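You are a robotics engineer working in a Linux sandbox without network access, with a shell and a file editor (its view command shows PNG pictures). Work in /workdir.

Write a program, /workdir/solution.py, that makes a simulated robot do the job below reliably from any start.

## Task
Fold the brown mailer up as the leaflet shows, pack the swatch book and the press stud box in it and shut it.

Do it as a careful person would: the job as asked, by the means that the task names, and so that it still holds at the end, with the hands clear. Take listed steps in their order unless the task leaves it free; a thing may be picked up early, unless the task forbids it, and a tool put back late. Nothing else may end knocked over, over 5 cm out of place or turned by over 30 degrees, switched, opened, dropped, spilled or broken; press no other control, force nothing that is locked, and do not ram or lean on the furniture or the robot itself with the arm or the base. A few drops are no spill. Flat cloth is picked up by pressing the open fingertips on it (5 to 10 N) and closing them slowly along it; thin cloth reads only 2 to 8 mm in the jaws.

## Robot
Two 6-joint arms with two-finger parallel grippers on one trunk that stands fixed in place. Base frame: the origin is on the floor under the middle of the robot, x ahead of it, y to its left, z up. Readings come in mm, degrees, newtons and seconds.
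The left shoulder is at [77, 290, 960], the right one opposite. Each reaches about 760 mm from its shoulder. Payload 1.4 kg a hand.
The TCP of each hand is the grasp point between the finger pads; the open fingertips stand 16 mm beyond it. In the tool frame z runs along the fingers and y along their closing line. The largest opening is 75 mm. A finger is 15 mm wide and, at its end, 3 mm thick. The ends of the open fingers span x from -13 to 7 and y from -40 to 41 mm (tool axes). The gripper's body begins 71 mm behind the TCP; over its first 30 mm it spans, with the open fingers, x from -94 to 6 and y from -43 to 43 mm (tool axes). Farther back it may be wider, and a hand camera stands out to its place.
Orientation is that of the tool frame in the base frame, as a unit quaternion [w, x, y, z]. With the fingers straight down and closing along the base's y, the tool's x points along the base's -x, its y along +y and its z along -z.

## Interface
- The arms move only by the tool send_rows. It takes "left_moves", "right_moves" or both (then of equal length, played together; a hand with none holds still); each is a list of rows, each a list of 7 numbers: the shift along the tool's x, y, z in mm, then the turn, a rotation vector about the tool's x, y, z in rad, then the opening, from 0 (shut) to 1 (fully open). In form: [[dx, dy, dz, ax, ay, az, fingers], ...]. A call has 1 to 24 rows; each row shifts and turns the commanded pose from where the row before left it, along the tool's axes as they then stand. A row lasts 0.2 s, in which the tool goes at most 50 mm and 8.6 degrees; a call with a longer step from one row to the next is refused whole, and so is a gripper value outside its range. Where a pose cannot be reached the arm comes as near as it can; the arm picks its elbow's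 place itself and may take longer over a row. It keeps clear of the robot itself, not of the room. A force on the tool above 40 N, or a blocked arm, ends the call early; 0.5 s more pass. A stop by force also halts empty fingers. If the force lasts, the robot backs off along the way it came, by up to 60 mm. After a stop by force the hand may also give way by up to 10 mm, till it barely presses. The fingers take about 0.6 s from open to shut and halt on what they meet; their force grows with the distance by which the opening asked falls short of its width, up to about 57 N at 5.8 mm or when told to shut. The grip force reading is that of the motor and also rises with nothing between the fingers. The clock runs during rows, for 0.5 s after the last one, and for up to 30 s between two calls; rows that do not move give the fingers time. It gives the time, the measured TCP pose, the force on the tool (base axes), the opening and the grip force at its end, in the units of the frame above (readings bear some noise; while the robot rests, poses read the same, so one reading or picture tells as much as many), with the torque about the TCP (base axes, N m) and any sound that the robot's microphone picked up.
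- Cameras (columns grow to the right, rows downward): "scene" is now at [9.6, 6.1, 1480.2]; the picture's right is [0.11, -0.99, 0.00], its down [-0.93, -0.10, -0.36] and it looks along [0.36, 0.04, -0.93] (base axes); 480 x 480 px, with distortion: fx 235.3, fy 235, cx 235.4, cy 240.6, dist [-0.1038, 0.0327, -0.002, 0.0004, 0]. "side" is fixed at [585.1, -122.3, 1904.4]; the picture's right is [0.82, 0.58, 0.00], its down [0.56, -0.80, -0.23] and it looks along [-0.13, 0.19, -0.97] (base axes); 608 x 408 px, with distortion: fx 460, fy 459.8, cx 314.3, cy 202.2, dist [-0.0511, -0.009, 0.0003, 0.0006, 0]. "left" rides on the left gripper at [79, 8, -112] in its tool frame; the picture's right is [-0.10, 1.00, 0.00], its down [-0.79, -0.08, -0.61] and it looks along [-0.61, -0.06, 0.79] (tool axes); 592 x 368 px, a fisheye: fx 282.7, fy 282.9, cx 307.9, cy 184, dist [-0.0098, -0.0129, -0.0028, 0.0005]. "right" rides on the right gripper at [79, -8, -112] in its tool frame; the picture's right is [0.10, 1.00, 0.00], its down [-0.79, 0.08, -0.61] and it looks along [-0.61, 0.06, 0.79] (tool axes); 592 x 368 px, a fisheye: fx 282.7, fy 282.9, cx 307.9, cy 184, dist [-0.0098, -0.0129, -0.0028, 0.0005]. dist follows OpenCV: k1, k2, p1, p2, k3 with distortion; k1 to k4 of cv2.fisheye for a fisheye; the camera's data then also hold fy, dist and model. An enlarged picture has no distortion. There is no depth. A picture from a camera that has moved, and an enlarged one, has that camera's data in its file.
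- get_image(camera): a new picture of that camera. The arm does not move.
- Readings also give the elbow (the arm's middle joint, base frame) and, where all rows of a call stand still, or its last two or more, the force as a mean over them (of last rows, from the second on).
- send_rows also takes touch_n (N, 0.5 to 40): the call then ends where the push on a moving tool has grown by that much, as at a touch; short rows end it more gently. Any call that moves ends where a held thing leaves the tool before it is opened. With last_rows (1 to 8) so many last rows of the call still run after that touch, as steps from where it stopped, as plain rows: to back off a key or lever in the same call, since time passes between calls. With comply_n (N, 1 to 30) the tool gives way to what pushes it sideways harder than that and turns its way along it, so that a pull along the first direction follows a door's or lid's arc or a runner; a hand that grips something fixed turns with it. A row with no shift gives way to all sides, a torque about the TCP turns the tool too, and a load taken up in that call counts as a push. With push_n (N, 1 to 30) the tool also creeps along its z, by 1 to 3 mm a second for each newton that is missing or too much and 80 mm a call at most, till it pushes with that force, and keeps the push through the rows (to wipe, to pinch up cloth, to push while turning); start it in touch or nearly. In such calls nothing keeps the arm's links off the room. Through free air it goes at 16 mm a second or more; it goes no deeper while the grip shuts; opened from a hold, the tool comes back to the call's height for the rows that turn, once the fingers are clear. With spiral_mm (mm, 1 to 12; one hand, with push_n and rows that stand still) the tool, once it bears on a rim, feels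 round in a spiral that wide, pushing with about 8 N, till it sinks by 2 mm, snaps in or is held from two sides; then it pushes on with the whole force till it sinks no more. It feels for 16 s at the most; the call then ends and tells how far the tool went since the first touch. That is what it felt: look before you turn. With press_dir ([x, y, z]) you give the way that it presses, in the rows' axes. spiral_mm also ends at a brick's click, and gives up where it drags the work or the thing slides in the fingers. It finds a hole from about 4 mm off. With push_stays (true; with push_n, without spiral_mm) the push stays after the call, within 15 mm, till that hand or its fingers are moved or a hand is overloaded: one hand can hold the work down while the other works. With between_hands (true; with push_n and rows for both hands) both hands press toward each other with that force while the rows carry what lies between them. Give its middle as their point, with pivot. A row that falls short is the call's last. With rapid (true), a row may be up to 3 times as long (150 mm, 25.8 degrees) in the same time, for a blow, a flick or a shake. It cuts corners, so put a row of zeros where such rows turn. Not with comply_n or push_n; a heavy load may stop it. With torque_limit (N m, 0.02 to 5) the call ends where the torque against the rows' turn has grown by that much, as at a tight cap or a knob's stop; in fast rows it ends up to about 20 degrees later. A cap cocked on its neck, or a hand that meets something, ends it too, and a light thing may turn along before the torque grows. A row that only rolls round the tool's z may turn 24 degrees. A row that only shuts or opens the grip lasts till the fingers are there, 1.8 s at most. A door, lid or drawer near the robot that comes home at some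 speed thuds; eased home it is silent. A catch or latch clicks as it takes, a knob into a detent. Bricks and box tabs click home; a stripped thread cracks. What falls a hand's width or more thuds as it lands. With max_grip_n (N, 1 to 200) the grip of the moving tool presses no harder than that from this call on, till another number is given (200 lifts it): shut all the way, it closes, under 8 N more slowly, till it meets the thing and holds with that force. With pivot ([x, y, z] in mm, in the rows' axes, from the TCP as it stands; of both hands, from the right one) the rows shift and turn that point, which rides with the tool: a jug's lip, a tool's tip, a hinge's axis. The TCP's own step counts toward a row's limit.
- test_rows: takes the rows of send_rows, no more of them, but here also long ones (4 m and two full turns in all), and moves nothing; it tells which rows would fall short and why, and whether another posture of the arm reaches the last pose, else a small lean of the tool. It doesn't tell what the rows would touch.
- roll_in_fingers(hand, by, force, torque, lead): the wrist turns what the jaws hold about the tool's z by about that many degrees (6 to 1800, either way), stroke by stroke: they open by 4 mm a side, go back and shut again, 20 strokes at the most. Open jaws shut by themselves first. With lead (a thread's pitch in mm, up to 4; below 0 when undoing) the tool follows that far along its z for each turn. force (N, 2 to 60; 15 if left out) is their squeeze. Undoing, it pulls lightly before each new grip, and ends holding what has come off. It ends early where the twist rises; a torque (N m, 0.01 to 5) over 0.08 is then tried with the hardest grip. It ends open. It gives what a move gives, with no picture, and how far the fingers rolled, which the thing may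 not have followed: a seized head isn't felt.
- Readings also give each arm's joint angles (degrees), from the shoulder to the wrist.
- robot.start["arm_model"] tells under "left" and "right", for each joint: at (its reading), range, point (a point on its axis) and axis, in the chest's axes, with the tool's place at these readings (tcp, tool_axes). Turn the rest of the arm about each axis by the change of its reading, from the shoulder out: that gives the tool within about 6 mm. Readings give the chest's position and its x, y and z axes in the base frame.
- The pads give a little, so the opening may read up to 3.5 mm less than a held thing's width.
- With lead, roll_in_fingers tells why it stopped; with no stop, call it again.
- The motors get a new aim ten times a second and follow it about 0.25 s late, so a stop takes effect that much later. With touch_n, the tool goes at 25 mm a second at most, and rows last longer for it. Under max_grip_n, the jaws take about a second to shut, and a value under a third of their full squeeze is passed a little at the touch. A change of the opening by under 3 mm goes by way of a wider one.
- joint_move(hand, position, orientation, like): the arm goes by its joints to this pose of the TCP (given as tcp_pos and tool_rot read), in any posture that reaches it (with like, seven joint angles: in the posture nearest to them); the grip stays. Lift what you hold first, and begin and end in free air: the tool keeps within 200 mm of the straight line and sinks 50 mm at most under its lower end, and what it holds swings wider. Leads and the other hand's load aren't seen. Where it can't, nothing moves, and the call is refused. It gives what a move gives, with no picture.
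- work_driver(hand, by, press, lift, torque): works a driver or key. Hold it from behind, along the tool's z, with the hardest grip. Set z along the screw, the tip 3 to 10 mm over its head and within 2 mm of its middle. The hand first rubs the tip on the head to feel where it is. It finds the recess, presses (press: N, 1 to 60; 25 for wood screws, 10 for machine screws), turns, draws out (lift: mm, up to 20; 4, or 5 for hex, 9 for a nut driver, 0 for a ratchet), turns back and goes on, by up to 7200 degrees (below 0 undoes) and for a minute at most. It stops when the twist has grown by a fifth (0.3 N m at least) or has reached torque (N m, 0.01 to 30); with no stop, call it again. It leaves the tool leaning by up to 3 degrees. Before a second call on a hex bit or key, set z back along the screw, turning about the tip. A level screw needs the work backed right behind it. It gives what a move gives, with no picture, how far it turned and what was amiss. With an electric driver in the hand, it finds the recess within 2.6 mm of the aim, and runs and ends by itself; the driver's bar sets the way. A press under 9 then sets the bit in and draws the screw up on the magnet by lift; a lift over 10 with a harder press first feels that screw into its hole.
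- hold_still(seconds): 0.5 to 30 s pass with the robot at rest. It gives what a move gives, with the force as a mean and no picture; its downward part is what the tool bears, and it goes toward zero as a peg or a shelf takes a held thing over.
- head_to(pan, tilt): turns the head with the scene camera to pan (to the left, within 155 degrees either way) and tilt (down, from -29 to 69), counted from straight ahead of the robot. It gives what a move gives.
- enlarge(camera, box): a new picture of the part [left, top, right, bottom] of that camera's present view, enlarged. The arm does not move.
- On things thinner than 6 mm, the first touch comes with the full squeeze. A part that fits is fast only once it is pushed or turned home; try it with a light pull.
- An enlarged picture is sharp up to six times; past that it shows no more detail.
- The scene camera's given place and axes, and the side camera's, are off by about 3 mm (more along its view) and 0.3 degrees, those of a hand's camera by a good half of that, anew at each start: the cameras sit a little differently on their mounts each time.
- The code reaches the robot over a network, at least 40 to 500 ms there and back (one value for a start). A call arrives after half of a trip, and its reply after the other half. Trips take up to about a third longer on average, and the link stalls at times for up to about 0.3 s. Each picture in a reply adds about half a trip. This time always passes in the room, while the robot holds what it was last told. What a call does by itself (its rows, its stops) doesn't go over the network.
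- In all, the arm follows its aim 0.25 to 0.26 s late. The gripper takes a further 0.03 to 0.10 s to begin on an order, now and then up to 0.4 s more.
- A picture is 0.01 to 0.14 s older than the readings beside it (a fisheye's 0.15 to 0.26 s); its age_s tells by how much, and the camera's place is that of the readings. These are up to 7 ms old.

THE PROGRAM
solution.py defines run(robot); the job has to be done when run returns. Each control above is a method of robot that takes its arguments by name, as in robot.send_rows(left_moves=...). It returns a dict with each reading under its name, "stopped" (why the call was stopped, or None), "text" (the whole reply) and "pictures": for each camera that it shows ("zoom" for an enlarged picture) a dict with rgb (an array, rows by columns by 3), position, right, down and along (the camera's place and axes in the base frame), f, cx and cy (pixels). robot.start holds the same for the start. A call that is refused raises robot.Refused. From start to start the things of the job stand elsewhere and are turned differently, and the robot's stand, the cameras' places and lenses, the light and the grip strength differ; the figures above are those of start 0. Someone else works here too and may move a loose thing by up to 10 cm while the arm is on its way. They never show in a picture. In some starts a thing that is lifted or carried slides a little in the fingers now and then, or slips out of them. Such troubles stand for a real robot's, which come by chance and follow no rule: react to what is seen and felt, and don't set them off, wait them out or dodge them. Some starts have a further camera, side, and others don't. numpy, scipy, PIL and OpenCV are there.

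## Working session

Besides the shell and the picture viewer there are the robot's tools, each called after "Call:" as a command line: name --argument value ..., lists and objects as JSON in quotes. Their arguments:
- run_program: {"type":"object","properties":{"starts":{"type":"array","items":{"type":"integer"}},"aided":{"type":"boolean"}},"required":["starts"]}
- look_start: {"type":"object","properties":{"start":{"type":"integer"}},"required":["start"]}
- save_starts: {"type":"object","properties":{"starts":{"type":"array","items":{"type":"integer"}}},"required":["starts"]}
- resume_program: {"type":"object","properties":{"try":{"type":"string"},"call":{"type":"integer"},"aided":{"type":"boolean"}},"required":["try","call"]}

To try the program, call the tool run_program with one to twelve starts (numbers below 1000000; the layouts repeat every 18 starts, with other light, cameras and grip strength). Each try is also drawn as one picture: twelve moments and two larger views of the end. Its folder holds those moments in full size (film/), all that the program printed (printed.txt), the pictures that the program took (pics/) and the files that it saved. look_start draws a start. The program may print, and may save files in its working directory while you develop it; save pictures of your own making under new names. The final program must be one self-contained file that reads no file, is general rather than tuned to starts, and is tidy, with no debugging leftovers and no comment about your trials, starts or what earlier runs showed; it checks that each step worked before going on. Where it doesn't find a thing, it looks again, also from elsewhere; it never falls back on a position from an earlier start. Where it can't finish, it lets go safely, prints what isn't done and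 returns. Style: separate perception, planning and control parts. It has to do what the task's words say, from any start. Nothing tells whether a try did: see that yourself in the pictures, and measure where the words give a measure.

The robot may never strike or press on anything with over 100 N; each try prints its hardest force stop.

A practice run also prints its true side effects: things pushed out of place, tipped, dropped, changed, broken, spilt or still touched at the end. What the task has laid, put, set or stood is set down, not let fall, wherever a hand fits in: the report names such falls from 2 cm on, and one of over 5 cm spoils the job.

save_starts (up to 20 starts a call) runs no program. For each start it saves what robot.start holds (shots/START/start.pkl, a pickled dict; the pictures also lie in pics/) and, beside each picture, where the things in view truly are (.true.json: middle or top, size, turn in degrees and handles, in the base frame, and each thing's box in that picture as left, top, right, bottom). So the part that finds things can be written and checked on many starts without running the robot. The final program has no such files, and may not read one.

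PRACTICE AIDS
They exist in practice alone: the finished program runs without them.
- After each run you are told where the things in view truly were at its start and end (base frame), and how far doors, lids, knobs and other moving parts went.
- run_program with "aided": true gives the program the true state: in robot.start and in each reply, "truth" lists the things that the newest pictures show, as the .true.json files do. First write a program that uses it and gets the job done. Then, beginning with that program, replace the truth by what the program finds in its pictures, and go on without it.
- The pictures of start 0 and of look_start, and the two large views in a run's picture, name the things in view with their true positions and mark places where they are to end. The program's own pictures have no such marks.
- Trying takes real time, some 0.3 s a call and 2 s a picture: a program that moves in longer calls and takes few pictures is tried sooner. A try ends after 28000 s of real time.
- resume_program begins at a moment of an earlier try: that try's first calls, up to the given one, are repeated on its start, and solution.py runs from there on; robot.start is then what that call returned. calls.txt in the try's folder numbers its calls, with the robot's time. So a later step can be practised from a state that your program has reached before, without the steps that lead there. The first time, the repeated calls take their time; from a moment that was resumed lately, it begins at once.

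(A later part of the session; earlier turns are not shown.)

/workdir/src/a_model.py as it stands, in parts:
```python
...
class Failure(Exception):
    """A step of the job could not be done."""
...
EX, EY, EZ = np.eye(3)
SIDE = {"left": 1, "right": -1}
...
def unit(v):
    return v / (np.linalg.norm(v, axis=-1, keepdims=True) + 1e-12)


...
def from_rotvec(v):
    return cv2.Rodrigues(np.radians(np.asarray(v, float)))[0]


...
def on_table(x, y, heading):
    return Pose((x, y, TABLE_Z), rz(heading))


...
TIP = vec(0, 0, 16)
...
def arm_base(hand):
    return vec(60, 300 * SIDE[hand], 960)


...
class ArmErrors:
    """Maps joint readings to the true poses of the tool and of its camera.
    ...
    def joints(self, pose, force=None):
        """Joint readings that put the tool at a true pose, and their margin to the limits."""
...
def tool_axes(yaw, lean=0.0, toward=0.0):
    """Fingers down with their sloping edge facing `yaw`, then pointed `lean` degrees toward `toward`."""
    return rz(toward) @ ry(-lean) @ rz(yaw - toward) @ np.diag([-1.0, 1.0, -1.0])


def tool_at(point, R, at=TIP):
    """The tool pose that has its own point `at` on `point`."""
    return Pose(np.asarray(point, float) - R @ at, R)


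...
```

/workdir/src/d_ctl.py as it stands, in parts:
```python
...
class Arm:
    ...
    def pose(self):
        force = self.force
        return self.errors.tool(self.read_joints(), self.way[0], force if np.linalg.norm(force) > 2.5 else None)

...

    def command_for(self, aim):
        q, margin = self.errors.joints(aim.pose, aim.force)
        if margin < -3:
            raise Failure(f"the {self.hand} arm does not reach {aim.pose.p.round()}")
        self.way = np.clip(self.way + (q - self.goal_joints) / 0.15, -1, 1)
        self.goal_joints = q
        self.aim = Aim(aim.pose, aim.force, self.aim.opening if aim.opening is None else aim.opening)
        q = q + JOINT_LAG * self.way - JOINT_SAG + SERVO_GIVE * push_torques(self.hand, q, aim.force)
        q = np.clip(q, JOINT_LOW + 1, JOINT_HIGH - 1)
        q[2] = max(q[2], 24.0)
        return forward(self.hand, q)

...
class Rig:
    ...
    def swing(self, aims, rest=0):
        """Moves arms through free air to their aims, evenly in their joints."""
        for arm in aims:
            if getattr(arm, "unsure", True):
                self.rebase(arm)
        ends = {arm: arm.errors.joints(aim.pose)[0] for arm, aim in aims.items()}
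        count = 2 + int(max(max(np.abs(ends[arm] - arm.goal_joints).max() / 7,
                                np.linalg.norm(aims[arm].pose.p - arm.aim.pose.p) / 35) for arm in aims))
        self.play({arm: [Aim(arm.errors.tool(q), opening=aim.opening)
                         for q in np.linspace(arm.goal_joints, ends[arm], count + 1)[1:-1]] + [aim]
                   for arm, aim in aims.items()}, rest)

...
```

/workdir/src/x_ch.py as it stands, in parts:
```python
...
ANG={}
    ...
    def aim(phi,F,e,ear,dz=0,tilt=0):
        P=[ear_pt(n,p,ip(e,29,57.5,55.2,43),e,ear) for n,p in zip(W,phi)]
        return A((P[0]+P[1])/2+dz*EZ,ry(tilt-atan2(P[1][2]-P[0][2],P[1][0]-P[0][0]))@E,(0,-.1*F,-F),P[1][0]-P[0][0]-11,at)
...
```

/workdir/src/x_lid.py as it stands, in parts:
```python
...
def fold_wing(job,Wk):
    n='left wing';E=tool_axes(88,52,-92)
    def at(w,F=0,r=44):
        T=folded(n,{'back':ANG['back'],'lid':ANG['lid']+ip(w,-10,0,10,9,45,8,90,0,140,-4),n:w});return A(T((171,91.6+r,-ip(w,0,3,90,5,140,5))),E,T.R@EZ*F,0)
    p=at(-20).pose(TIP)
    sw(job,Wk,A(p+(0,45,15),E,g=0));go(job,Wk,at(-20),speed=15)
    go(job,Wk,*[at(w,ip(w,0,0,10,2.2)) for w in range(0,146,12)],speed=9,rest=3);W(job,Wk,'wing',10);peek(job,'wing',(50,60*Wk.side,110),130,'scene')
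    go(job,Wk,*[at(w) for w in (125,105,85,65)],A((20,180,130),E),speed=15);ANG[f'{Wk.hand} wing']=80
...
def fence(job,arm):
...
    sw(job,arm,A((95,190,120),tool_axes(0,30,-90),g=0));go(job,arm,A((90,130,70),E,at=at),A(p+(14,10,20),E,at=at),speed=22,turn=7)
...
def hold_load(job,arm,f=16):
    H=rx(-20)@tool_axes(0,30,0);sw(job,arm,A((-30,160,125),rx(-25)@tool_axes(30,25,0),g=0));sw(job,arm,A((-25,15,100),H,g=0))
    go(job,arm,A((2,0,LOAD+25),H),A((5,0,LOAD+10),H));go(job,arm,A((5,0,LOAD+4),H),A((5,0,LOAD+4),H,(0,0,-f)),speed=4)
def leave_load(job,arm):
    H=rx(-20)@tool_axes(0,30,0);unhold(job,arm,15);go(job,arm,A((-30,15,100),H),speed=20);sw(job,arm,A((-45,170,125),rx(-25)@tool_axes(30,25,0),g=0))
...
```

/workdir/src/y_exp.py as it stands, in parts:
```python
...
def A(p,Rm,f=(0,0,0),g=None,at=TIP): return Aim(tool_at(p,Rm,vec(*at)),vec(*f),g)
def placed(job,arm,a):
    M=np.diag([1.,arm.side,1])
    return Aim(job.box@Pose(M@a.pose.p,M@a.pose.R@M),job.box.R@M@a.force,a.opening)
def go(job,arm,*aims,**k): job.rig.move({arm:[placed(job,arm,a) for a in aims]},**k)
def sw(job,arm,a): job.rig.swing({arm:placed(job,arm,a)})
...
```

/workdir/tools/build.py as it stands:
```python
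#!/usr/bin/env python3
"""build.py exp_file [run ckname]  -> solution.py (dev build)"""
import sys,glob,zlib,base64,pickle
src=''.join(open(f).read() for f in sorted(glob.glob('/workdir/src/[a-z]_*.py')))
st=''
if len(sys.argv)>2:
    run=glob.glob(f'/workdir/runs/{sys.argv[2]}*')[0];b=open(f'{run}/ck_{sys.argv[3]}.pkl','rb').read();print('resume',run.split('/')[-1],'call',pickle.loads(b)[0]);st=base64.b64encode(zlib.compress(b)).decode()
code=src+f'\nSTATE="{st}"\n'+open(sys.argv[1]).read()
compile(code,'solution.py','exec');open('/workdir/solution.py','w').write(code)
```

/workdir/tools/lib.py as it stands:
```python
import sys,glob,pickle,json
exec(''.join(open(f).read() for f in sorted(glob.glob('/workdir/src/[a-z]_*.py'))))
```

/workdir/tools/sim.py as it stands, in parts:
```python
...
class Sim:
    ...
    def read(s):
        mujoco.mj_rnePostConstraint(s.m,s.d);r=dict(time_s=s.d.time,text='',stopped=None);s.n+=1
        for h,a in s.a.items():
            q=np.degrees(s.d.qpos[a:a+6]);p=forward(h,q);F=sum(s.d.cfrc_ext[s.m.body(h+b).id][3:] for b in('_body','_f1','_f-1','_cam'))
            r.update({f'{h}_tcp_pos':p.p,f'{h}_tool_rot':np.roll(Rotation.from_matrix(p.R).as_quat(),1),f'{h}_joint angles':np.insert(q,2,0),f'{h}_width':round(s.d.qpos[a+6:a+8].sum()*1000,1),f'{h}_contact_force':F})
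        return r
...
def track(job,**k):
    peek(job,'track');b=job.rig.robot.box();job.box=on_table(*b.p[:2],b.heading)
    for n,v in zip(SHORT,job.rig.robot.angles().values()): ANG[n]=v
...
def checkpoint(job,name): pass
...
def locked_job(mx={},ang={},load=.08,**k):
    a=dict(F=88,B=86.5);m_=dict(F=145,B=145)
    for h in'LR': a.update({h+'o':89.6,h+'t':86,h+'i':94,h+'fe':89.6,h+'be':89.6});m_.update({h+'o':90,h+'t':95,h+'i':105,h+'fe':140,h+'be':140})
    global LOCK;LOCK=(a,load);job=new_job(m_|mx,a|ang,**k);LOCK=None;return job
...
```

```bash
cd /workdir && cat src/x_lid.py exp/e23.py && cat src/x_ch.py
```

```text
# ---- lid draft ----
def rails(job,arm,f=9):
    E=tool_axes(90,42,-90);at=(-22,0,0);p=vec(-22,99,64)
    sw(job,arm,A(p+(0,20,45),E,g=34,at=at));go(job,arm,A(p+6*EZ,E,at=at));go(job,arm,A(p,E,(0,0,-f),at=at),speed=4)
def unrails(job,arm): unhold(job,arm,15);go(job,arm,A((-30,170,110),tool_axes(90,42,-90)),speed=25)
def fold_wing(job,Wk):
    n='left wing';E=tool_axes(88,52,-92)
    def at(w,F=0,r=44):
        T=folded(n,{'back':ANG['back'],'lid':ANG['lid']+ip(w,-10,0,10,9,45,8,90,0,140,-4),n:w});return A(T((171,91.6+r,-ip(w,0,3,90,5,140,5))),E,T.R@EZ*F,0)
    p=at(-20).pose(TIP)
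    sw(job,Wk,A(p+(0,45,15),E,g=0));go(job,Wk,at(-20),speed=15)
    go(job,Wk,*[at(w,ip(w,0,0,10,2.2)) for w in range(0,146,12)],speed=9,rest=3);W(job,Wk,'wing',10);peek(job,'wing',(50,60*Wk.side,110),130,'scene')
    go(job,Wk,*[at(w) for w in (125,105,85,65)],A((20,180,130),E),speed=15);ANG[f'{Wk.hand} wing']=80
def fold_tuck(job,Wk,top=88):
    E=ry(90)@tool_axes(90,45,-90)
    def at(t,back=0,g=None,F=0):
        a={'back':ANG['back'],'lid':ANG['lid']-t*.05,'tuck':t};T=folded('tuck',a)
        return Aim(T@tool_at((234.3+22,62,1.45),E)@Pose((0,0,-back)),folded('lid',a).R@EZ*-F,g)
    sw(job,Wk,A((20,180,230),tool_axes(90,45,-90),g=30));sw(job,Wk,at(0,60,30));go(job,Wk,at(0));job.rig.grip(Wk,0,20);where(job,Wk,'pinch')
    go(job,Wk,*[at(t,F=1.2) for t in np.linspace(0,top,13)[1:]],turn=8.2,rest=2);where(job,Wk,'tuck');peek(job,'tuck',(40,0,140),150,'side')
    go(job,Wk,*[at(t) for t in np.linspace(top,top/2,7)],turn=8.2);job.rig.grip(Wk,22);go(job,Wk,at(top/2,60),speed=20);ANG['tuck']=top/2
    sw(job,Wk,A((0,200,230),tool_axes(70,20,-90),g=0))
def fence(job,arm):
    E=tool_axes(-8,55,-98);at=(7.5,3,16);p=vec(60,15,0)
    sw(job,arm,A((95,190,120),tool_axes(0,30,-90),g=0));go(job,arm,A((90,130,70),E,at=at),A(p+(14,10,20),E,at=at),speed=22,turn=7)
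    go(job,arm,A(p+(8,0,5),E,at=at),A(p+4*EZ,E,at=at),A(p,E,(0,0,-12),at=at),speed=6);where(job,arm,'fence')
def shut_lid(job,Wk,tau=105,r=42):
    G=56;Y=-20;f1=(7,-G/2-1,16);f2=(7,G/2+1,16)
    def E(lean): return ry(-lean)@tool_axes(-90,42,-90)
    def at(lam,t,F=0,off=0):
        a={'back':ANG['back'],'lid':lam-ANG['back'],'tuck':t};T=folded('tuck',a);way=folded('tuck',a|{'tuck':min(t+3,88)}).R@EZ
        return A(T((234.3+r,Y,-off)),E(ip(lam,90,18,130,22)),way*F,G,f1)
    l0=ANG['back']+ANG['lid'];t0=ANG['tuck']
    sw(job,Wk,Aim(at(l0,t0,0,14).pose.shifted((0,170,20)),opening=G));go(job,Wk,Aim(at(l0,t0,0,14).pose.shifted((0,15,12))),speed=25);go(job,Wk,at(l0,t0,0,6))
    go(job,Wk,*[at(l,t,ip(t,t0,.3,88,4.3)) for l,t in((l0,t0),(95,50),(101,60),(107,69),(115,78),(122,86),(128,94))],speed=8,rest=2);bias=vec(0,0,0);a=at(128,94)
    for l,t in((133,100),(138,tau),(143,tau),(148,tau),(154,tau)):
        where(job,Wk,'arc');peek(job,'arc',(0,0,80),130,'side')
        if l==148: peek(job,'h',cam=Wk.hand)
        bias=np.clip(bias-.6*(job.box.inv()(Wk.tip)-a.pose(TIP))*(1,0,1),-20,20);a=at(l,t,4.5);go(job,Wk,Aim(a.pose.shifted(bias),a.force),speed=5,rest=2)
    where(job,Wk,'in');say(bias);peek(job,'in',(0,0,80),130,'side');peek(job,'h',cam=Wk.hand)
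    f3=(7,38.5,16);go(job,Wk,A(bias+(4,Y,90),E(21),(3.5,0,-5),at=f2),A((1,Y,86),E(14),(0,0,-5),75,at=f3),speed=5,rest=1);where(job,Wk,'in2');peek(job,'in2',(0,0,80),130,'side')
    go(job,Wk,A((-3,Y,75),E(4),(-1,0,-5),at=f3),A((-6,Y,61),E(-5),(0,0,-6),at=f3),speed=5);W(job,Wk,'down',10);peek(job,'down',(0,0,60),130,'side')
    unhold(job,Wk,70);W(job,Wk,'off',3);peek(job,'off',(0,0,60),130,'scene')
def hold_load(job,arm,f=16):
    H=rx(-20)@tool_axes(0,30,0);sw(job,arm,A((-30,160,125),rx(-25)@tool_axes(30,25,0),g=0));sw(job,arm,A((-25,15,100),H,g=0))
    go(job,arm,A((2,0,LOAD+25),H),A((5,0,LOAD+10),H));go(job,arm,A((5,0,LOAD+4),H),A((5,0,LOAD+4),H,(0,0,-f)),speed=4)
def leave_load(job,arm):
    H=rx(-20)@tool_axes(0,30,0);unhold(job,arm,15);go(job,arm,A((-30,15,100),H),speed=20);sw(job,arm,A((-45,170,125),rx(-25)@tool_axes(30,25,0),g=0))
LOAD=3
def experiment(job):
    rig=job.rig;L,R=rig.arms;LID=dict(lid=(-20,25))
    hold_load(job,R);fold_wing(job,L);leave_load(job,R);hold_load(job,L);track(job,**LID,Lw=(50,100));fold_wing(job,R);leave_load(job,L);rails(job,L);track(job,**LID,Rw=(50,100));checkpoint(job,'W')
    fold_tuck(job,R);unrails(job,L);track(job,**LID,tuck=(20,80));checkpoint(job,'T')
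    fence(job,R);track(job,**LID,tuck=(20,80));shut_lid(job,L)

# ---- choreography draft ----
ANG={}
WALL={-1:'front',1:'back'}
def lift_ear(job,Wk,w):
    X=84*w if w<0 else 77;E=tool_axes(0,-6,-90);at=(0,-3,16);e=vec(X,155.2,0);P=3
    sw(job,Wk,A(e+11*EY+70*EZ,E,g=0,at=at))
    go(job,Wk,A(e+8*EY+8*EZ,E,at=at))
    go(job,Wk,A(e+6*EY,E,(0,0,-1),at=at),A(e,E,(0,-1.5,-1.5),at=at),A(e,E,(0,-P,-1.5),at=at),speed=4,rest=2)
    go(job,Wk,*[A(crease('left front ear',t)(e),rx(t*(.6 if w<0 else .3))@E,rx(t)@vec(0,-P,ip(t,0,0,8,1,16,1,24,.7)),at=at) for t in range(4,37,4)],speed=6,turn=5,rest=1);where(job,Wk,'ear')
    p=Wk.aim.pose;job.rig.move({Wk:[Aim(p),Aim(p.shifted(job.box.R@EY*Wk.side*20+30*EZ))]})
def pinch_raise(job,Wk,w,top=35):
    E=tool_axes(0,52,-90);top=top+3*w;low=(0,18,16);n=WALL[w]
    sw(job,Wk,A((92*w,185,50),E,g=30,at=low));go(job,Wk,A((92*w,170,10),E,at=low));go(job,Wk,A((92*w,165,1),E,at=low),A((92*w,144,1),E,at=low),speed=6)
    grip=A(crease('left front ear',38)((104*w,124,1.4)),E)
    go(job,Wk,grip,speed=6);go(job,Wk,Aim(grip.pose,opening=0),rest=4);where(job,Wk,'pinch')
    def at(t,f): T=crease(n,t);return Aim(T@grip.pose,T.R@EZ*f)
    go(job,Wk,*[at(t,2.5+w*.7) for t in np.arange(4,top+1,4)],turn=6,rest=3);where(job,Wk,'up');peek(job,'up',(90*w,100*Wk.side,20),150)
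    go(job,Wk,at(top*.7,0),at(top*.45,0));p=at(top*.45,0).pose
    go(job,Wk,Aim(p,opening=20),rest=2);go(job,Wk,Aim(p@Pose((0,0,-55))))
    go(job,Wk,A((82*w,146,45),E,g=0,at=(0,3,16)));go(job,Wk,A((82*w,146,3),E,(0,0,-1.5),at=(0,3,16)),speed=8,rest=8);peek(job,'flat',(90*w,100*Wk.side,20),150);go(job,Wk,A((88*w,175,55),E))
    ANG[n]=14
def bend_front(job,Wk):
    def f(th,r,lean,F=(0,0,0)): T=crease('front',th);return A(T((-59-r,45,-2)),tool_axes(-90,lean,0),T.R@vec(*F),0)
    go(job,Wk,A((-115,170,80),tool_axes(-35,20,-70),g=0),A((-135,70,60),tool_axes(-90,8,0)),speed=25,turn=7)
    go(job,Wk,A((-132,45,2),tool_axes(-90,15,0)),A((-117,45,2),tool_axes(-90,22,0),(2,0,0)));ANG['front']=0
    go(job,Wk,*[f(t,ip(t,10,56,50,52,120,52,140,48),ip(t,10,22,50,30,90,30,140,10),(ip(t,10,2.5,50,0,115,0,140,2),0,ip(t,10,0,40,2.5,80,3.5,95,4.5,130,5,140,8))) for t in [*range(10,81,10),*range(90,141,5)]],speed=10)
    W(job,Wk,'F',15);peek(job,'F140',(-40,0,20),170)
    go(job,Wk,*[f(t,50,20) for t in range(130,65,-15)],A((-85,70,110),tool_axes(-70,20,0)),speed=15);ANG['front']=80
def rod(th,Y=62,F=0):
    sk=ip(th,30,35,100,8);T=crease('back',th)
    return A(T((59+ip(th,20,205,60,190),Y,-6)),tool_axes(sk,ip(th,10,62,35,78),sk-90),T.R@EZ*F,0)
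def bend_back(job,Wk):
    sw(job,Wk,rod(28,170));go(job,Wk,rod(5,120),speed=20);ANG['back']=0;go(job,Wk,rod(3,110),rod(3,75),rod(12,60))
    go(job,Wk,*[rod(t,ip(t,30,58,70,42),ip(t,15,0,40,1.1)) for t in range(25,146,10)],speed=22)
    W(job,Wk,'B',1);peek(job,'B140',(0,0,50),230);W(job,Wk,'B',19);peek(job,'B140',(0,0,50),230)
    go(job,Wk,*[rod(t,50) for t in range(140,69,-10)],rod(68,170),speed=30);ANG['back']=77
def sweep_ear(job,Wk,w):
    n=f'left {WALL[w]} ear';E=ry(-18*(w>0))@tool_axes(85,35,-95);phi=ANG[WALL[w]]
    def at(e,F=0,r=41):
        T=folded(n,{WALL[w]:phi+ip(e,-10,0,10,6,90,0,140,-3),n:e});return A(T((w*83,100+r,-ip(e,0,3,90,6,140,6))),E,T.R@EZ*F,0)
    sw(job,Wk,A((92*w,185,70),E,g=0));go(job,Wk,A((92*w,175,22),E),A((92*w,141,22),E),speed=15)
    go(job,Wk,*[at(e,ip(e,0,0,10,1)) for e in range(0,146,12)],speed=9,rest=6);where(job,Wk,'ear');peek(job,'ear',(0,100*Wk.side,30),130,'scene')
    go(job,Wk,*[at(e) for e in (125,105,85,65)],A((45*w,175,35),E),speed=15);ANG[f'{Wk.hand} {WALL[w]} ear']=80
def walk_under(job,Wk):
    fa=(6,-31.5,16);fb=(6,31.5,16);mid=(6,0,16);e=234.5
    def O(yaw,roll,lean): return rz(-yaw)@ry(-roll)@tool_axes(90,lean,-90)
    sw(job,Wk,A((31.5,e+12,60),O(12,-2,-4),g=60,at=fa));go(job,Wk,A((31.5,e+9,8),O(12,-2,-4),at=fa))
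    go(job,Wk,A((31.5,e+8,0),O(12,-2,-4),(0,0,-1),at=fa),A((31.5,e,0),O(12,-2,-4),(0,-1.5,-1.5),at=fa),A((31.5,e,0),O(12,-2,-4),(0,-3,-1.5),at=fa),speed=4,rest=2);where(job,Wk,'touch')
    go(job,Wk,A((31.5,e,13),O(12,11,-4),(0,-3,.3),at=fa),A((31.5,e,13),O(0,11,-4),(0,-3,.3),at=fa),A((-31.5,e,1),O(-6,11,-4),(0,-3,.3),at=fb),
       A((-31.5,e-6,10),O(-6,0,30),(0,-3,.5),at=fb),A((0,e-8,10),O(0,0,30),(0,-1,.5),at=mid),speed=3,turn=4)
    def arc(th,F=0,P=0): T=crease('left outer',th);return A(T((0,103.3+ip(th,10,122,40,118,65,108),ip(th,10,-6,50,0))),O(0,0,40),T.R@vec(0,-P,F),at=mid)
    go(job,Wk,*[arc(t,.8,ip(t,20,1.2,45,0)) for t in range(10,71,10)],speed=10,rest=2);where(job,Wk,'outer');peek(job,'outer',(0,100*Wk.side,30),130,'scene')
    go(job,Wk,*[arc(t) for t in (55,40,25)],A((0,245,50),O(0,0,30),at=mid),speed=15);ANG[f'{Wk.hand} outer']=30
def ear_pt(n,phi,r,e,ea): w=-1 if n=='front' else 1;k=f'left {n} ear';return folded(k,{n:phi,k:ea})((w*(59+r),100+e,1.4))
def press_ears(job,arm):
    E=tool_axes(90,46,-90);at=(-26,0,-4);W=('front','back')
    def aim(phi,F,e,ear,dz=0,tilt=0):
        P=[ear_pt(n,p,ip(e,29,57.5,55.2,43),e,ear) for n,p in zip(W,phi)]
        return A((P[0]+P[1])/2+dz*EZ,ry(tilt-atan2(P[1][2]-P[0][2],P[1][0]-P[0][0]))@E,(0,-.1*F,-F),P[1][0]-P[0][0]-11,at)
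    for attempt in range(2):
        p0=vec(*[ANG[n] for n in W]);e=next((e for e in range(38,52) if aim(p0,0,e,74).opening<75),52);p1=vec(90,90);say('e',e)
        sw(job,arm,aim(p0,0,e,74,45));go(job,arm,aim(p0,0,e,74,5));go(job,arm,aim(p0,4,e,74),speed=3,rest=1)
        go(job,arm,*[aim(p0+(p1-p0)*u,4+7*u,e,74+8*u) for u in np.linspace(0,1,8)[1:]],rest=3);box=job.box
        for k in range(3):
            where(job,arm,'up');ANG.update(front=88,back=88);track(job,F=(65,98),B=(65,98));p=vec(*[ANG[n] for n in W])
            if p.min()>85.5: return
            if p.min()<76: break
            p1=p1+.8*np.clip(90-p,-3,8);now=job.box;job.box=box;go(job,arm,aim(p1,11,e,82,0,.8*(p1[0]-p1[1])),speed=1.5,turn=3,rest=3);job.box=now
        unhold(job,arm,60);track(job,F=(55,95),B=(55,95))
    raise Failure('ears')
HF=tool_axes(-25,50,-115);HS=tool_axes(0,35,-90);HI=rx(-18)@tool_axes(0,25,0)

def hold_inside(job,arm,f=17): sw(job,arm,A((-10,150,115),rx(-25)@tool_axes(30,20,0),g=0));sw(job,arm,A((0,15,105),HI,g=0));hold(job,arm,0,8,f,HI)
def leave_inside(job,arm): unhold(job,arm,105);sw(job,arm,A((-10,170,115),rx(-25)@tool_axes(30,20,0),g=0))
def roll_aim(o,t,i,F=(0,0,0),r=44,off=1.5,roll=15,g=None,X=-3):
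    T=folded('left inner',{'left outer':o,'left top':t,'left inner':i});p=T((X,171+r,-off))
    if g is None: g=56 if t<89 else min(56,(105.5-p[1])/cos(roll))
    return A(p,rx(-roll)@tool_axes(0,33,0),F,g,at=(0,-g/2,14))
def roll_over(job,Wk):
    E=tool_axes(0,33,0);P=(0,100*Wk.side,30)
    sw(job,Wk,roll_aim(30,0,0,r=105,roll=15));go(job,Wk,roll_aim(10,0,0,r=80,roll=15));go(job,Wk,roll_aim(12,0,0,r=62,off=5,roll=15))
    go(job,Wk,*[roll_aim(o,3,0,rx(o)@EZ*ip(o,35,0,70,.8),r=ip(o,30,50,70,42),off=ip(o,30,15,70,4),roll=ip(o,50,30,90,18)) for o in range(30,91,10)],*[roll_aim(90,t,0,rx(90+t)@EZ*2.2,off=3,r=ip(t,0,44,90,38)) for t in range(15,91,15)],speed=10,rest=3);where(job,Wk,'t90');peek(job,'t90',P,130,'scene')
    go(job,Wk,*[roll_aim(90,90,i,(0,0,-3),r=ip(i,40,36,70,42,90,46),off=0,roll=ip(i,30,15,80,0)) for i in range(10,71,10)],speed=5,rest=3);where(job,Wk,'i');peek(job,'i70',P,130,'scene');peek(job,'h',cam=Wk.hand)
    go(job,Wk,roll_aim(90,90,80,(0,0,-3),r=44,off=0,roll=0),roll_aim(90,90,88,(0,0,-5),r=46,off=0,roll=0),A((-3,100,15),E,(0,0,-8),g=7),speed=2,rest=5);where(job,Wk,'pinch');peek(job,'pinch',P,130,'scene')
    go(job,Wk,A((-3,100,20),E),A((-3,100,20),E,g=40),rest=3);go(job,Wk,A((-20,100,110),E));sw(job,Wk,A((0,230,120),tool_axes(0,10,0)));peek(job,'end',(0,50*Wk.side,30),130,'scene')
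def clamp_wall(job,arm,f=9):
    E=tool_axes(0,33,0);sw(job,arm,A((-20,100,110),E,g=36));go(job,arm,A((-3,100,30),E));go(job,arm,A((-3,100,18),E,g=14),A((-3,100,15),E,(0,0,-f),g=7),speed=5,rest=2)
def unclamp(job,arm):
    E=tool_axes(0,33,0);go(job,arm,A((-3,100,20),E),A((-3,100,20),E,g=36),rest=3);go(job,arm,A((-20,100,110),E));sw(job,arm,A((0,230,120),tool_axes(0,10,0)))
```

```bash
cd /workdir && cat src/a_model.py
```

```text
"""Folds a roll-end mailer with two arms, packs two things in it and shuts it.

Units are mm, degrees and newtons.  The mailer's own frame has its origin on
the table under the middle of the floor panel, X toward the lid, Y to the left
and Z up.
"""
import re
from types import SimpleNamespace

import cv2
import numpy as np
from scipy.optimize import least_squares, minimize
from scipy.spatial import ConvexHull
from scipy.spatial.transform import Rotation


class Failure(Exception):
    """A step of the job could not be done."""


# =============================================================================
# Models: geometry, the arms and the mailer
# =============================================================================

EX, EY, EZ = np.eye(3)
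SIDE = {"left": 1, "right": -1}
TABLE_Z = 740.0


def vec(*values):
    return np.array(values, float)


def unit(v):
    return v / (np.linalg.norm(v, axis=-1, keepdims=True) + 1e-12)


def cos(angle):
    return np.cos(np.radians(angle))


def sin(angle):
    return np.sin(np.radians(angle))


def atan2(y, x):
    return np.degrees(np.arctan2(y, x))


def wrap(angle, period=360.0):
    return (angle + period / 2) % period - period / 2


def rx(angle):
    c, s = cos(angle), sin(angle)
    return np.array([[1, 0, 0], [0, c, -s], [0, s, c]])


def ry(angle):
    c, s = cos(angle), sin(angle)
    return np.array([[c, 0, s], [0, 1, 0], [-s, 0, c]])


def rz(angle):
    c, s = cos(angle), sin(angle)
    return np.array([[c, -s, 0], [s, c, 0], [0, 0, 1]])


def from_rotvec(v):
    return cv2.Rodrigues(np.radians(np.asarray(v, float)))[0]


def to_rotvec(R):
    return np.degrees(Rotation.from_matrix(R).as_rotvec())


class Pose:
    """A rigid placement: `a @ b` chains two, `a(points)` maps points."""

    def __init__(self, p=(0, 0, 0), R=None):
        self.p = np.asarray(p, float)
        self.R = np.eye(3) if R is None else R

    def __matmul__(self, other):
        return Pose(self(other.p), self.R @ other.R)

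    def __call__(self, points):
        return np.asarray(points, float) @ self.R.T + self.p

    def inv(self):
        return Pose(-self.R.T @ self.p, self.R.T)

    def nudged(self, x):
        """Shifted by x[:3] and turned on the spot by x[3:], in outer axes."""
        return Pose(self.p + x[:3], from_rotvec(x[3:6]) @ self.R)

    def minus(self, other):
        return np.r_[self.p - other.p, to_rotvec(self.R @ other.R.T)]

    def shifted(self, by):
        return Pose(self.p + by, self.R)

    @property
    def heading(self):
        return atan2(self.R[1, 0], self.R[0, 0])


def on_table(x, y, heading):
    return Pose((x, y, TABLE_Z), rz(heading))


def turn_about(point, R):
    point = np.asarray(point, float)
    return Pose(point - R @ point, R)


# ---- arms -------------------------------------------------------------------

JOINT_LOW = vec(-148, -88, 2, -88, 2, -118)
JOINT_HIGH = vec(173, 118, 175, 88, 178, 118)
UPPER_ARM, FOREARM, WRIST = 264.0, vec(-60, 0, 245), 74.0
WRIST_TO_TCP = vec(44, 0, 166.3)
TIP = vec(0, 0, 16)
FULL_OPENING = 75.0
SERVO_GIVE = np.degrees(1 / vec(80, 80, 80, 10, 10, 10))   # degrees per N m, seen in the readings
LINK_GIVE = vec(0.05, 0.05, 0.07, 0.65, 0.6, 0.5)          # degrees per N m, not seen in them


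def arm_base(hand):
    return vec(60, 300 * SIDE[hand], 960)


def arm_chain(hand, q):
    """Points on the six joint axes, the axes, and the tool's pose."""
    s = SIDE[hand]
    R1 = rz(-s * q[0])
    R2 = R1 @ ry(q[1])
    R3 = R2 @ ry(q[2])
    R4 = R3 @ ry(q[3])
    R6 = R4 @ rx(-s * (q[4] - 90)) @ rz(-s * q[5])
    points = np.cumsum([arm_base(hand), 20 * R1[:, 0], UPPER_ARM * R2[:, 2], R3 @ FOREARM,
                        WRIST * R4[:, 2], np.zeros(3)], axis=0)
    axes = np.array([-s * EZ, R1[:, 1], R1[:, 1], R1[:, 1], -s * R4[:, 0], -s * R6[:, 2]])
    return points, axes, Pose(points[5] + R6 @ WRIST_TO_TCP, R6)


def forward(hand, q):
    return arm_chain(hand, q)[2]


def inverse(hand, pose):
    """Joint angles for a tool pose, and how far inside the arm's limits it lies."""
    s = SIDE[hand]
    w = pose.p - pose.R @ WRIST_TO_TCP - arm_base(hand)
    azimuth = atan2(w[1], w[0])
    M = rz(-azimuth) @ pose.R
    swing = np.degrees(np.arcsin(np.clip(-M[1, 2], -1, 1)))
    pitch = atan2(M[0, 2], M[2, 2]) % 360
    roll = atan2(M[1, 0], M[1, 1])
    r = np.hypot(w[0], w[1]) - 20 - WRIST * sin(pitch)
    z = w[2] - WRIST * cos(pitch)
    fore = np.linalg.norm(FOREARM)
    bend = np.degrees(np.arccos(np.clip((r * r + z * z - UPPER_ARM ** 2 - fore ** 2) / (2 * UPPER_ARM * fore), -1, 1)))
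    shoulder = atan2(r, z) - atan2(fore * sin(bend), UPPER_ARM + fore * cos(bend))
    elbow = bend + atan2(-FOREARM[0], FOREARM[2])
    q = vec(-s * azimuth, shoulder, elbow, pitch - shoulder - elbow, 90 - s * swing, -s * roll)
    return q, min((q - JOINT_LOW).min(), (JOINT_HIGH - q).min(), (UPPER_ARM + fore - np.hypot(r, z)) / 2)


def weight_torques(hand, q):
    points, axes, tool = arm_chain(hand, q)
    centres = np.array([(points[1] + points[2]) / 2, (points[2] + points[3]) / 2, points[4], points[5],
                        tool((-40, 0, -90))])
    weights = -9.81 * vec(1.47, 0.98, 0.47, 0.4, 0.6)
    levers = np.array([(weights[max(j - 1, 0):, None] * (centres[max(j - 1, 0):] - points[j])).sum(0)
                       for j in range(6)])
    return (axes[:, 0] * levers[:, 1] - axes[:, 1] * levers[:, 0]) / 1000


def push_torques(hand, q, force, at=TIP):
    points, axes, tool = arm_chain(hand, q)
    return np.cross(axes, tool(at) - points) @ force / 1000


class ArmErrors:
    """Maps joint readings to the true poses of the tool and of its camera.

    The parameters are the joints' zero offsets, the error of the arm's
    mounting and the error of the camera's mounting.
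    """

    EXPECTED = np.r_[np.zeros(6), 0, 0, 5, 0, -0.9, 0, np.zeros(6)]
    SPREAD = np.r_[1, 1, 1, 3, 3, 3, 8, 8, 8, 0.4, 0.4, 1, 1.8, 1.8, 1.8, 0.2, 0.2, 0.2]
    WORK_CENTRE = vec(400, 0, 800)

    def __init__(self, hand, params=None):
        self.hand = hand
        self.params = self.EXPECTED if params is None else params
        self.stand = turn_about(self.WORK_CENTRE, from_rotvec(self.params[9:12])).shifted(self.params[6:9])
        s = SIDE[hand]
        self.camera = Pose((79, 7.8 * s, -112.2), rz(5.6 * s) @ ry(-37.7) @ rz(90)).nudged(self.params[12:])

    def tool(self, q, slack=0.0, force=None):
        """`slack` is the way the first joint last turned; `force` is what the tool exerts."""
        torque = weight_torques(self.hand, q)
        if force is not None:
            torque = torque - push_torques(self.hand, q, force)
        play = vec(0, 0.02, 0.02, 0.08, 0.08, 0) * np.tanh(torque / 0.05)
        play[0] = -0.14 * slack
        return self.stand @ forward(self.hand, q + self.params[:6] + LINK_GIVE * torque + play)

    def joints(self, pose, force=None):
        """Joint readings that put the tool at a true pose, and their margin to the limits."""
        q, margin = inverse(self.hand, self.stand.inv() @ pose)
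        torque = weight_torques(self.hand, q)
        if force is not None:
            torque = torque - push_torques(self.hand, q, force)
        play = vec(0, 0.02, 0.02, 0.08, 0.08, 0) * np.tanh(torque / 0.05)
        q = q - self.params[:6] - LINK_GIVE * torque - play
        return q, min(margin + 2, (q - JOINT_LOW).min(), (JOINT_HIGH - q).min())


def tool_axes(yaw, lean=0.0, toward=0.0):
    """Fingers down with their sloping edge facing `yaw`, then pointed `lean` degrees toward `toward`."""
    return rz(toward) @ ry(-lean) @ rz(yaw - toward) @ np.diag([-1.0, 1.0, -1.0])


def tool_at(point, R, at=TIP):
    """The tool pose that has its own point `at` on `point`."""
    return Pose(np.asarray(point, float) - R @ at, R)


# ---- mailer -----------------------------------------------------------------

CARD = 2.9
HALF_OUTLINE = [
    (-120.3, 0), (-120.3, 11.5), (-120.3, 100.3), (-118.3, 100.5), (-116.5, 129), (-102, 155.2), (-66, 155.2),
    (-62, 151.5), (-60.5, 152), (-60.5, 164.5), (-56.7, 165), (-53.5, 230.7), (-44, 230.7), (-41, 233.4),
    (-22, 233.4), (-19, 230.7), (19, 230.7), (22, 233.4), (41, 233.4), (44, 230.7), (53.5, 230.7), (56.7, 165),
    (60.5, 164.5), (60.5, 152), (62, 151.5), (66, 155.2), (102, 155.2), (116.5, 129), (118.3, 100.5), (121.5, 95),
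    (124.5, 103), (130, 113), (142, 125.5), (154, 134.5), (171, 144.7), (209.5, 144.7), (228.5, 93), (234.5, 92.5),
    (235.5, 88), (268, 88), (276.5, 86.3), (283.5, 81.5), (288.3, 74.5), (290, 66), (290, 0)]
OUTLINE = np.array(HALF_OUTLINE + [(x, -y) for x, y in HALF_OUTLINE[-2:0:-1]], float)
SLOT = vec((19, 94.5), (44, 94.5), (44, 99), (19, 99))


def make_panels():
    """Each panel's parent, a point on its crease, the crease's axis, and its outline in the flat blank."""
    def both_halves(half):
        return np.array(half + [(x, -y) for x, y in half[::-1]], float)

    panels = {
        "floor": (None, None, None, both_halves([(-59, 103.3), (59, 103.3)])),
        "front": ("floor", (-59, 0), EY, both_halves([(-59, 100.3), (-120.3, 100.3), (-120.3, 11.5), (-111, 4)])),
        "back": ("floor", (59, 0), -EY, both_halves([(59, 100.3), (120, 100.3)])),
        "lid": ("back", (120, 0), -EY, both_halves([(120, 92.5), (234.3, 92.5)])),
        "tuck": ("lid", (234.3, 0), -EY, both_halves([(234.3, 88), (268, 88), (283.5, 81.5), (290, 66)]))}
    ear = np.array([(62, 100), (118.3, 100), (116.5, 129), (102, 155.2), (66, 155.2), (62, 151.5)])
    wing = np.array([(121.5, 91.6), (124.5, 103), (130, 113), (142, 125.5), (154, 134.5), (171, 144.7),
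                     (209.5, 144.7), (228.5, 91.6)])
    for hand, s in SIDE.items():
        def strip(near, near_x, far, far_x):
            return vec((-near_x, near), (near_x, near), (far_x, far), (-far_x, far)) * (1, s)

        panels[f"{hand} front ear"] = ("front", (0, 100 * s), s * EX, ear * (-1, s))
        panels[f"{hand} back ear"] = ("back", (0, 100 * s), s * EX, ear * (1, s))
        panels[f"{hand} wing"] = ("lid", (0, 91.6 * s), s * EX, wing * (1, s))
        panels[f"{hand} outer"] = ("floor", (0, 103.3 * s), s * EX, strip(103.3, 60.5, 164.3, 60.5))
        panels[f"{hand} top"] = (f"{hand} outer", (0, 164.3 * s), s * EX, strip(164.3, 56.7, 171, 56.5))
        panels[f"{hand} inner"] = (f"{hand} top", (0, 171 * s), s * EX, strip(171, 56.5, 230.7, 53.5))
    return panels


PANELS = make_panels()


def crease(name, angle):
    """The motion of a panel that folds by `angle` about its own crease."""
    _, point, axis, _ = PANELS[name]
    return turn_about((*point, CARD / 2), from_rotvec(axis * angle))


def folded(name, angles):
    """Maps points of a panel from the flat blank to where these fold angles put them."""
    if name == "floor":
        return Pose()
    return folded(PANELS[name][0], angles) @ crease(name, angles.get(name, 0))


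def edge_samples(polygon, step=6.0):
    """Points along a flat polygon's longer edges, and the outward normals there."""
    polygon = np.asarray(polygon, float)
    following = np.roll(polygon, -1, axis=0)
    winding = np.sign((polygon[:, 0] * following[:, 1] - polygon[:, 1] * following[:, 0]).sum())
    points, normals = [], []
    for a, b in zip(polygon, following):
        length = np.linalg.norm(b - a)
        if length < 8:
            continue
        along = (b - a) / length
        count = max(1, int((length - 4) / step))
        for distance in 2 + (np.arange(count) + 0.5) * (length - 4) / count:
            points.append([*(a + along * distance), 0])
            normals.append([winding * along[1], -winding * along[0], 0])
    return np.array(points), np.array(normals)

def solid(points):
    """The planes of the convex body round the points, padded to a fixed count."""
    planes = np.unique(ConvexHull(points).equations.round(4), axis=0)
    return np.resize(planes, (12, 4))


def placed_solid(planes, pose):
    normals = planes[:, :3] @ pose.R.T
    return np.c_[normals, planes[:, 3] - normals @ pose.p]


def block(low, high):
    return np.array([(x, y, z) for x in (low[0], high[0]) for y in (low[1], high[1]) for z in (low[2], high[2])], float)


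def hand_solids(hand, pose, opening, margin=6.0):
    """Generous convex bodies round the fingers, the gripper, its camera, the wrist and the forearm."""
    m, half = margin, opening / 2
    parts = [[(x, k * y, z) for z, back, thick in ((16 + m, -7, 3), (-75, -100, 28))
              for x in (back - m, 7 + m) for y in (half - m, half + thick + m)] for k in (1, -1)]
    parts += [block((-100 - m, -50 - m, -105 - m), (10 + m, 50 + m, -60)), block((-85, -42, -205), (5, 42, -100)),
              block((0, -16, -135), (68, 16, -103))]
    solids = [placed_solid(solid(np.array(part, float)), pose) for part in parts]
    joints, axes, _ = arm_chain(hand, inverse(hand, pose)[0])
    for a, b in ((joints[4], joints[4] + 100 * SIDE[hand] * axes[4]), (joints[4], joints[3]), (joints[3], joints[2])):
        along = Rotation.align_vectors([b - a, axes[3]], [EZ, EY], [np.inf, 1])[0].as_matrix()
        solids.append(placed_solid(solid(block((-42, -46, -25), (42, 46, np.linalg.norm(b - a) + 15))), Pose(a, along)))
    return solids + [placed_solid(solid(block((62, -30, -142), (104, 30, -98))), pose)]


def family(name):
    """A panel and all that hangs on it."""
    return [name] + [member for child in PANELS if PANELS[child][0] == name for member in family(child)]


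def panel_edges(name):
    """Points on a panel's edges, on both its faces, their tangents, and the crease each lies on ('' if cut)."""
    points, normals = edge_samples(PANELS[name][3], 3.5 if "ear" in name else 6.0)
    if name == "floor":
        slots = [edge_samples(SLOT * (x, y), 4.0) for x in (1, -1) for y in (1, -1)]
        points, normals = (np.vstack(part) for part in zip((points, normals), *slots))
    creases = np.full(len(points), "", object)
    for other, (parent, _, _, outline) in PANELS.items():
        if parent == name or other == PANELS[name][0]:
            joined = [cv2.pointPolygonTest(outline.astype(np.float32), tuple(p[:2]), False) > 0 for p in points + normals]
            creases[joined] = other if parent == name else name
    return np.r_[points, points + CARD * EZ], np.tile(np.cross(EZ, normals), (2, 1)), np.tile(creases, 2)


PANEL_EDGES = {name: panel_edges(name) for name in PANELS}
PANEL_SOLIDS = {name: solid([(x, y, z) for x, y in outline for z in (0, CARD)]) + (0, 0, 0, 0.15)
                for name, (_, _, _, outline) in PANELS.items()}


class Mailer:
    """Where the mailer lies and how far each of its creases is folded."""

    def __init__(self, pose, angles=None):
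        self.pose = pose
        self.angles = {name: 0.0 for name in PANELS} | (angles or {})

    def __getitem__(self, name):
        return self.angles[name]

    def changed(self, angles=None, pose=None):
        return Mailer(pose or self.pose, self.angles | (angles or {}))

    def panel(self, name):
        return self.pose @ folded(name, self.angles)

    def solids(self):
        return [placed_solid(PANEL_SOLIDS[name], self.panel(name)) for name in PANELS]

    def corners(self, names=PANELS):
        return np.vstack([self.panel(name)(np.pad(PANELS[name][3], ((0, 0), (0, 1)))) for name in names])
```

```bash
cd /workdir && python - <<'E'
import re
s=open('src/x_lid.py').read()
s=s.replace("sw(job,arm,A((95,190,120),tool_axes(0,30,-90),g=0));go(job,arm,A((90,130,70),E,at=at)","sw(job,arm,A((70,190,90),tool_axes(-8,48,-98),g=0));go(job,arm,A((88,135,55),E,at=at)")
open('src/x_lid.py','w').write(s)
E
cat > exp/e24.py <<'E'
def experiment(job):
    rig=job.rig;L,R=rig.arms
    def tr(**k):
        ANG['lid']+=ANG['back']-91;ANG['back']=91;track(job,lid=(-20,25),**k);ANG['lid']+=ANG['back']-91;ANG['back']=91
    hold_load(job,R);tr(Lw=(0,100));fold_wing(job,L);leave_load(job,R);tr(Lw=(0,100));checkpoint(job,'W')
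    fence(job,R);tr(tuck=(20,80));checkpoint(job,'Fe');shut_lid(job,L);checkpoint(job,'S')
E
cat > /tmp/s7.py <<'E'
exec(open('/workdir/tools/sim.py').read())
ONLY='B lid tuck'.split();where=lambda *a:0;_pk=peek
peek=lambda j,l,*a,**k: l in('in','in2','off','track') and _pk(j,l,*a,**k)
for box in((403,4,7),(400,-60,0)):
    job=locked_job(dict(Lw=140,Rw=140,tuck=86),box=box);L,R=job.rig.arms
    fence(job,R);track(job);shut_lid(job,L)
E
python /tmp/s7.py; python tools/build.py exp/e24.py 039 T
```

```text
resume 039_start13 call 296Traceback (most recent call last):
  File "/tmp/s7.py", line 6, in <module>
    fence(job,R);track(job);shut_lid(job,L)
    ~~~~~^^^^^^^
  File "<string>", line 1054, in fence
  File "<string>", line 1088, in sw
  File "<string>", line 875, in swing
  File "<string>", line 824, in play
  File "<string>", line 141, in _cf2
  File "<string>", line 785, in command_for
Failure: the right arm does not reach [ 491. -215.  870.]
```

```bash
cd /workdir && cat > /tmp/m.py <<'E'
exec(open('/workdir/tools/lib.py').read())
def mg(a,hand='right',boxes=((403,4,7),(395,0,0),(385,0,0),(400,-60,0),(395,0,-7))):
    out=[]
    for b in boxes:
        job=SimpleNamespace(box=on_table(*b));arm=SimpleNamespace(side=SIDE[hand])
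        q,m=ArmErrors(hand).joints(placed(job,arm,a).pose);out.append(round(m))
    return out,q.round()
if __name__=='__main__':
  at=(7.5,3,16)
  for yaw,lean,tw in((-8,55,-98),(0,55,-90),(5,55,-85),(-8,60,-90),(-15,55,-90),(-8,65,-98)):
    E=tool_axes(yaw,lean,tw);print(yaw,lean,tw)
    for p in((70,190,90),(88,135,55),(74,25,20),(60,15,0)): print('  ',p,*mg(A(p,E,at=at)))
E
python /tmp/m.py
```

```text
-8 55 -98
   (70, 190, 90) [-15, 11, 14, -5, 29] [ -6.  52.  79.  59.  35. -12.]
   (88, 135, 55) [-8, 17, 22, 6, 33] [ 1. 58. 75. 47. 35.  0.]
   (74, 25, 20) [5, 26, 31, 24, 35] [15. 61. 79. 21. 37. 23.]
   (60, 15, 0) [12, 32, 34, 31, 35] [16. 62. 83. 13. 37. 26.]
0 55 -90
   (70, 190, 90) [5, 28, 30, 12, 33] [-7. 45. 91. 44. 35.  0.]
   (88, 135, 55) [8, 33, 33, 23, 33] [ 0. 52. 89. 29. 35. 13.]
   (74, 25, 20) [22, 35, 35, 33, 38] [14. 56. 91.  4. 40. 35.]
   (60, 15, 0) [29, 36, 36, 34, 39] [16. 58. 94. -3. 41. 37.]
5 55 -85
   (70, 190, 90) [17, 33, 33, 22, 33] [-7. 42. 98. 34. 35.  8.]
   (88, 135, 55) [18, 33, 33, 33, 34] [ 0. 48. 96. 19. 36. 20.]
   (74, 25, 20) [33, 37, 38, 35, 40] [15. 54. 98. -5. 42. 41.]
   (60, 15, 0) [36, 38, 38, 35, 42] [ 17.  56. 101. -12.  44.  44.]
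-8 60 -90
   (70, 190, 90) [1, 26, 28, 8, 28] [-8. 46. 91. 44. 30. -9.]
   (88, 135, 55) [7, 28, 28, 22, 28] [-0. 52. 90. 26. 30.  5.]
   (74, 25, 20) [24, 31, 31, 28, 34] [14. 57. 94. -3. 36. 30.]
   (60, 15, 0) [29, 31, 32, 29, 35] [ 16.  59.  97. -10.  37.  32.]
-15 55 -90
   (70, 190, 90) [7, 29, 31, 13, 33] [ -6.  43.  92.  43.  35. -13.]
   (88, 135, 55) [10, 33, 33, 26, 34] [ 1. 50. 90. 29. 36. -1.]
   (74, 25, 20) [24, 36, 36, 34, 38] [15. 55. 92.  4. 40. 21.]
   (60, 15, 0) [30, 36, 36, 34, 39] [17. 56. 95. -2. 41. 23.]
-8 65 -98
   (70, 190, 90) [-23, -1, 3, -26, 22] [ -8.  58.  74.  66.  26. -20.]
   (88, 135, 55) [-16, 11, 16, -13, 23] [-1. 63. 73. 49. 25. -5.]
   (74, 25, 20) [3, 23, 23, 21, 25] [13. 64. 82. 10. 27. 26.]
   (60, 15, 0) [10, 23, 24, 23, 26] [14. 65. 86.  2. 28. 30.]
```

```bash
cd /workdir && python - <<'E'
s=open('src/d_ctl.py').read()
s=s.replace('''    def command_for(self, aim):
        q, margin = self.errors.joints(aim.pose, aim.force)
        if margin < -3:
            raise Failure(f"the {self.hand} arm does not reach {aim.pose.p.round()}")
''','''    def joints_for(self, aim):
        """Joint readings for an aim; at the edge of the arm's reach the fingers lean away from the robot."""
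        tip = aim.pose(TIP)
        axis = unit(np.cross(tip - arm_base(self.hand), EZ))
        for lean in range(16):
            q, margin = self.errors.joints(tool_at(tip, from_rotvec(axis * lean) @ aim.pose.R), aim.force)
            if margin > 0:
                return q
        q, margin = self.errors.joints(aim.pose, aim.force)
        if margin < -3:
            raise Failure(f"the {self.hand} arm does not reach {aim.pose.p.round()}")
        return q

    def command_for(self, aim):
        q = self.joints_for(aim)
''')
s=s.replace("ends = {arm: arm.errors.joints(aim.pose)[0] for arm, aim in aims.items()}","ends = {arm: arm.joints_for(aim) for arm, aim in aims.items()}")
open('src/d_ctl.py','w').write(s)
s=open('src/x_lid.py').read()
s=s.replace("tool_axes(-8,48,-98),g=0));go(job,arm,A((88,135,55),E,at=at)","tool_axes(0,48,-85),g=0));go(job,arm,A((88,135,55),tool_axes(0,55,-90),at=at)")
open('src/x_lid.py','w').write(s)
E
python /tmp/s7.py; python tools/build.py exp/e24.py 039 T
```

```text
track: m6 d[-1. -0.] a-0 t0 B=85 tuck=40 {('right_body', 'lid'): 0.4}
[4.4 0.  3.8]
in: m29 d[1. 0.] a0 t0 B=85 lid=71 tuck=103 
in2: m49 d[-3.  1.] a-1 t0 B=85 lid=74 tuck=93 
off: m53 d[-4. -0.] a-1 t0 B=89 lid=93 tuck=86 
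track: m25 d[-1. -0.] a-0 t0 B=85 tuck=40 {('right_body', 'lid'): 0.9}
[4.8 0.  4.2]
in: m26 d[ 1. -0.] a0 t0 B=85 lid=71 tuck=103 
in2: m61 d[-3.  1.] a-1 t0 B=85 lid=74 tuck=93 
off: m56 d[-4.  0.] a-1 t0 B=89 lid=93 tuck=86 
resume 039_start13 call 296
```

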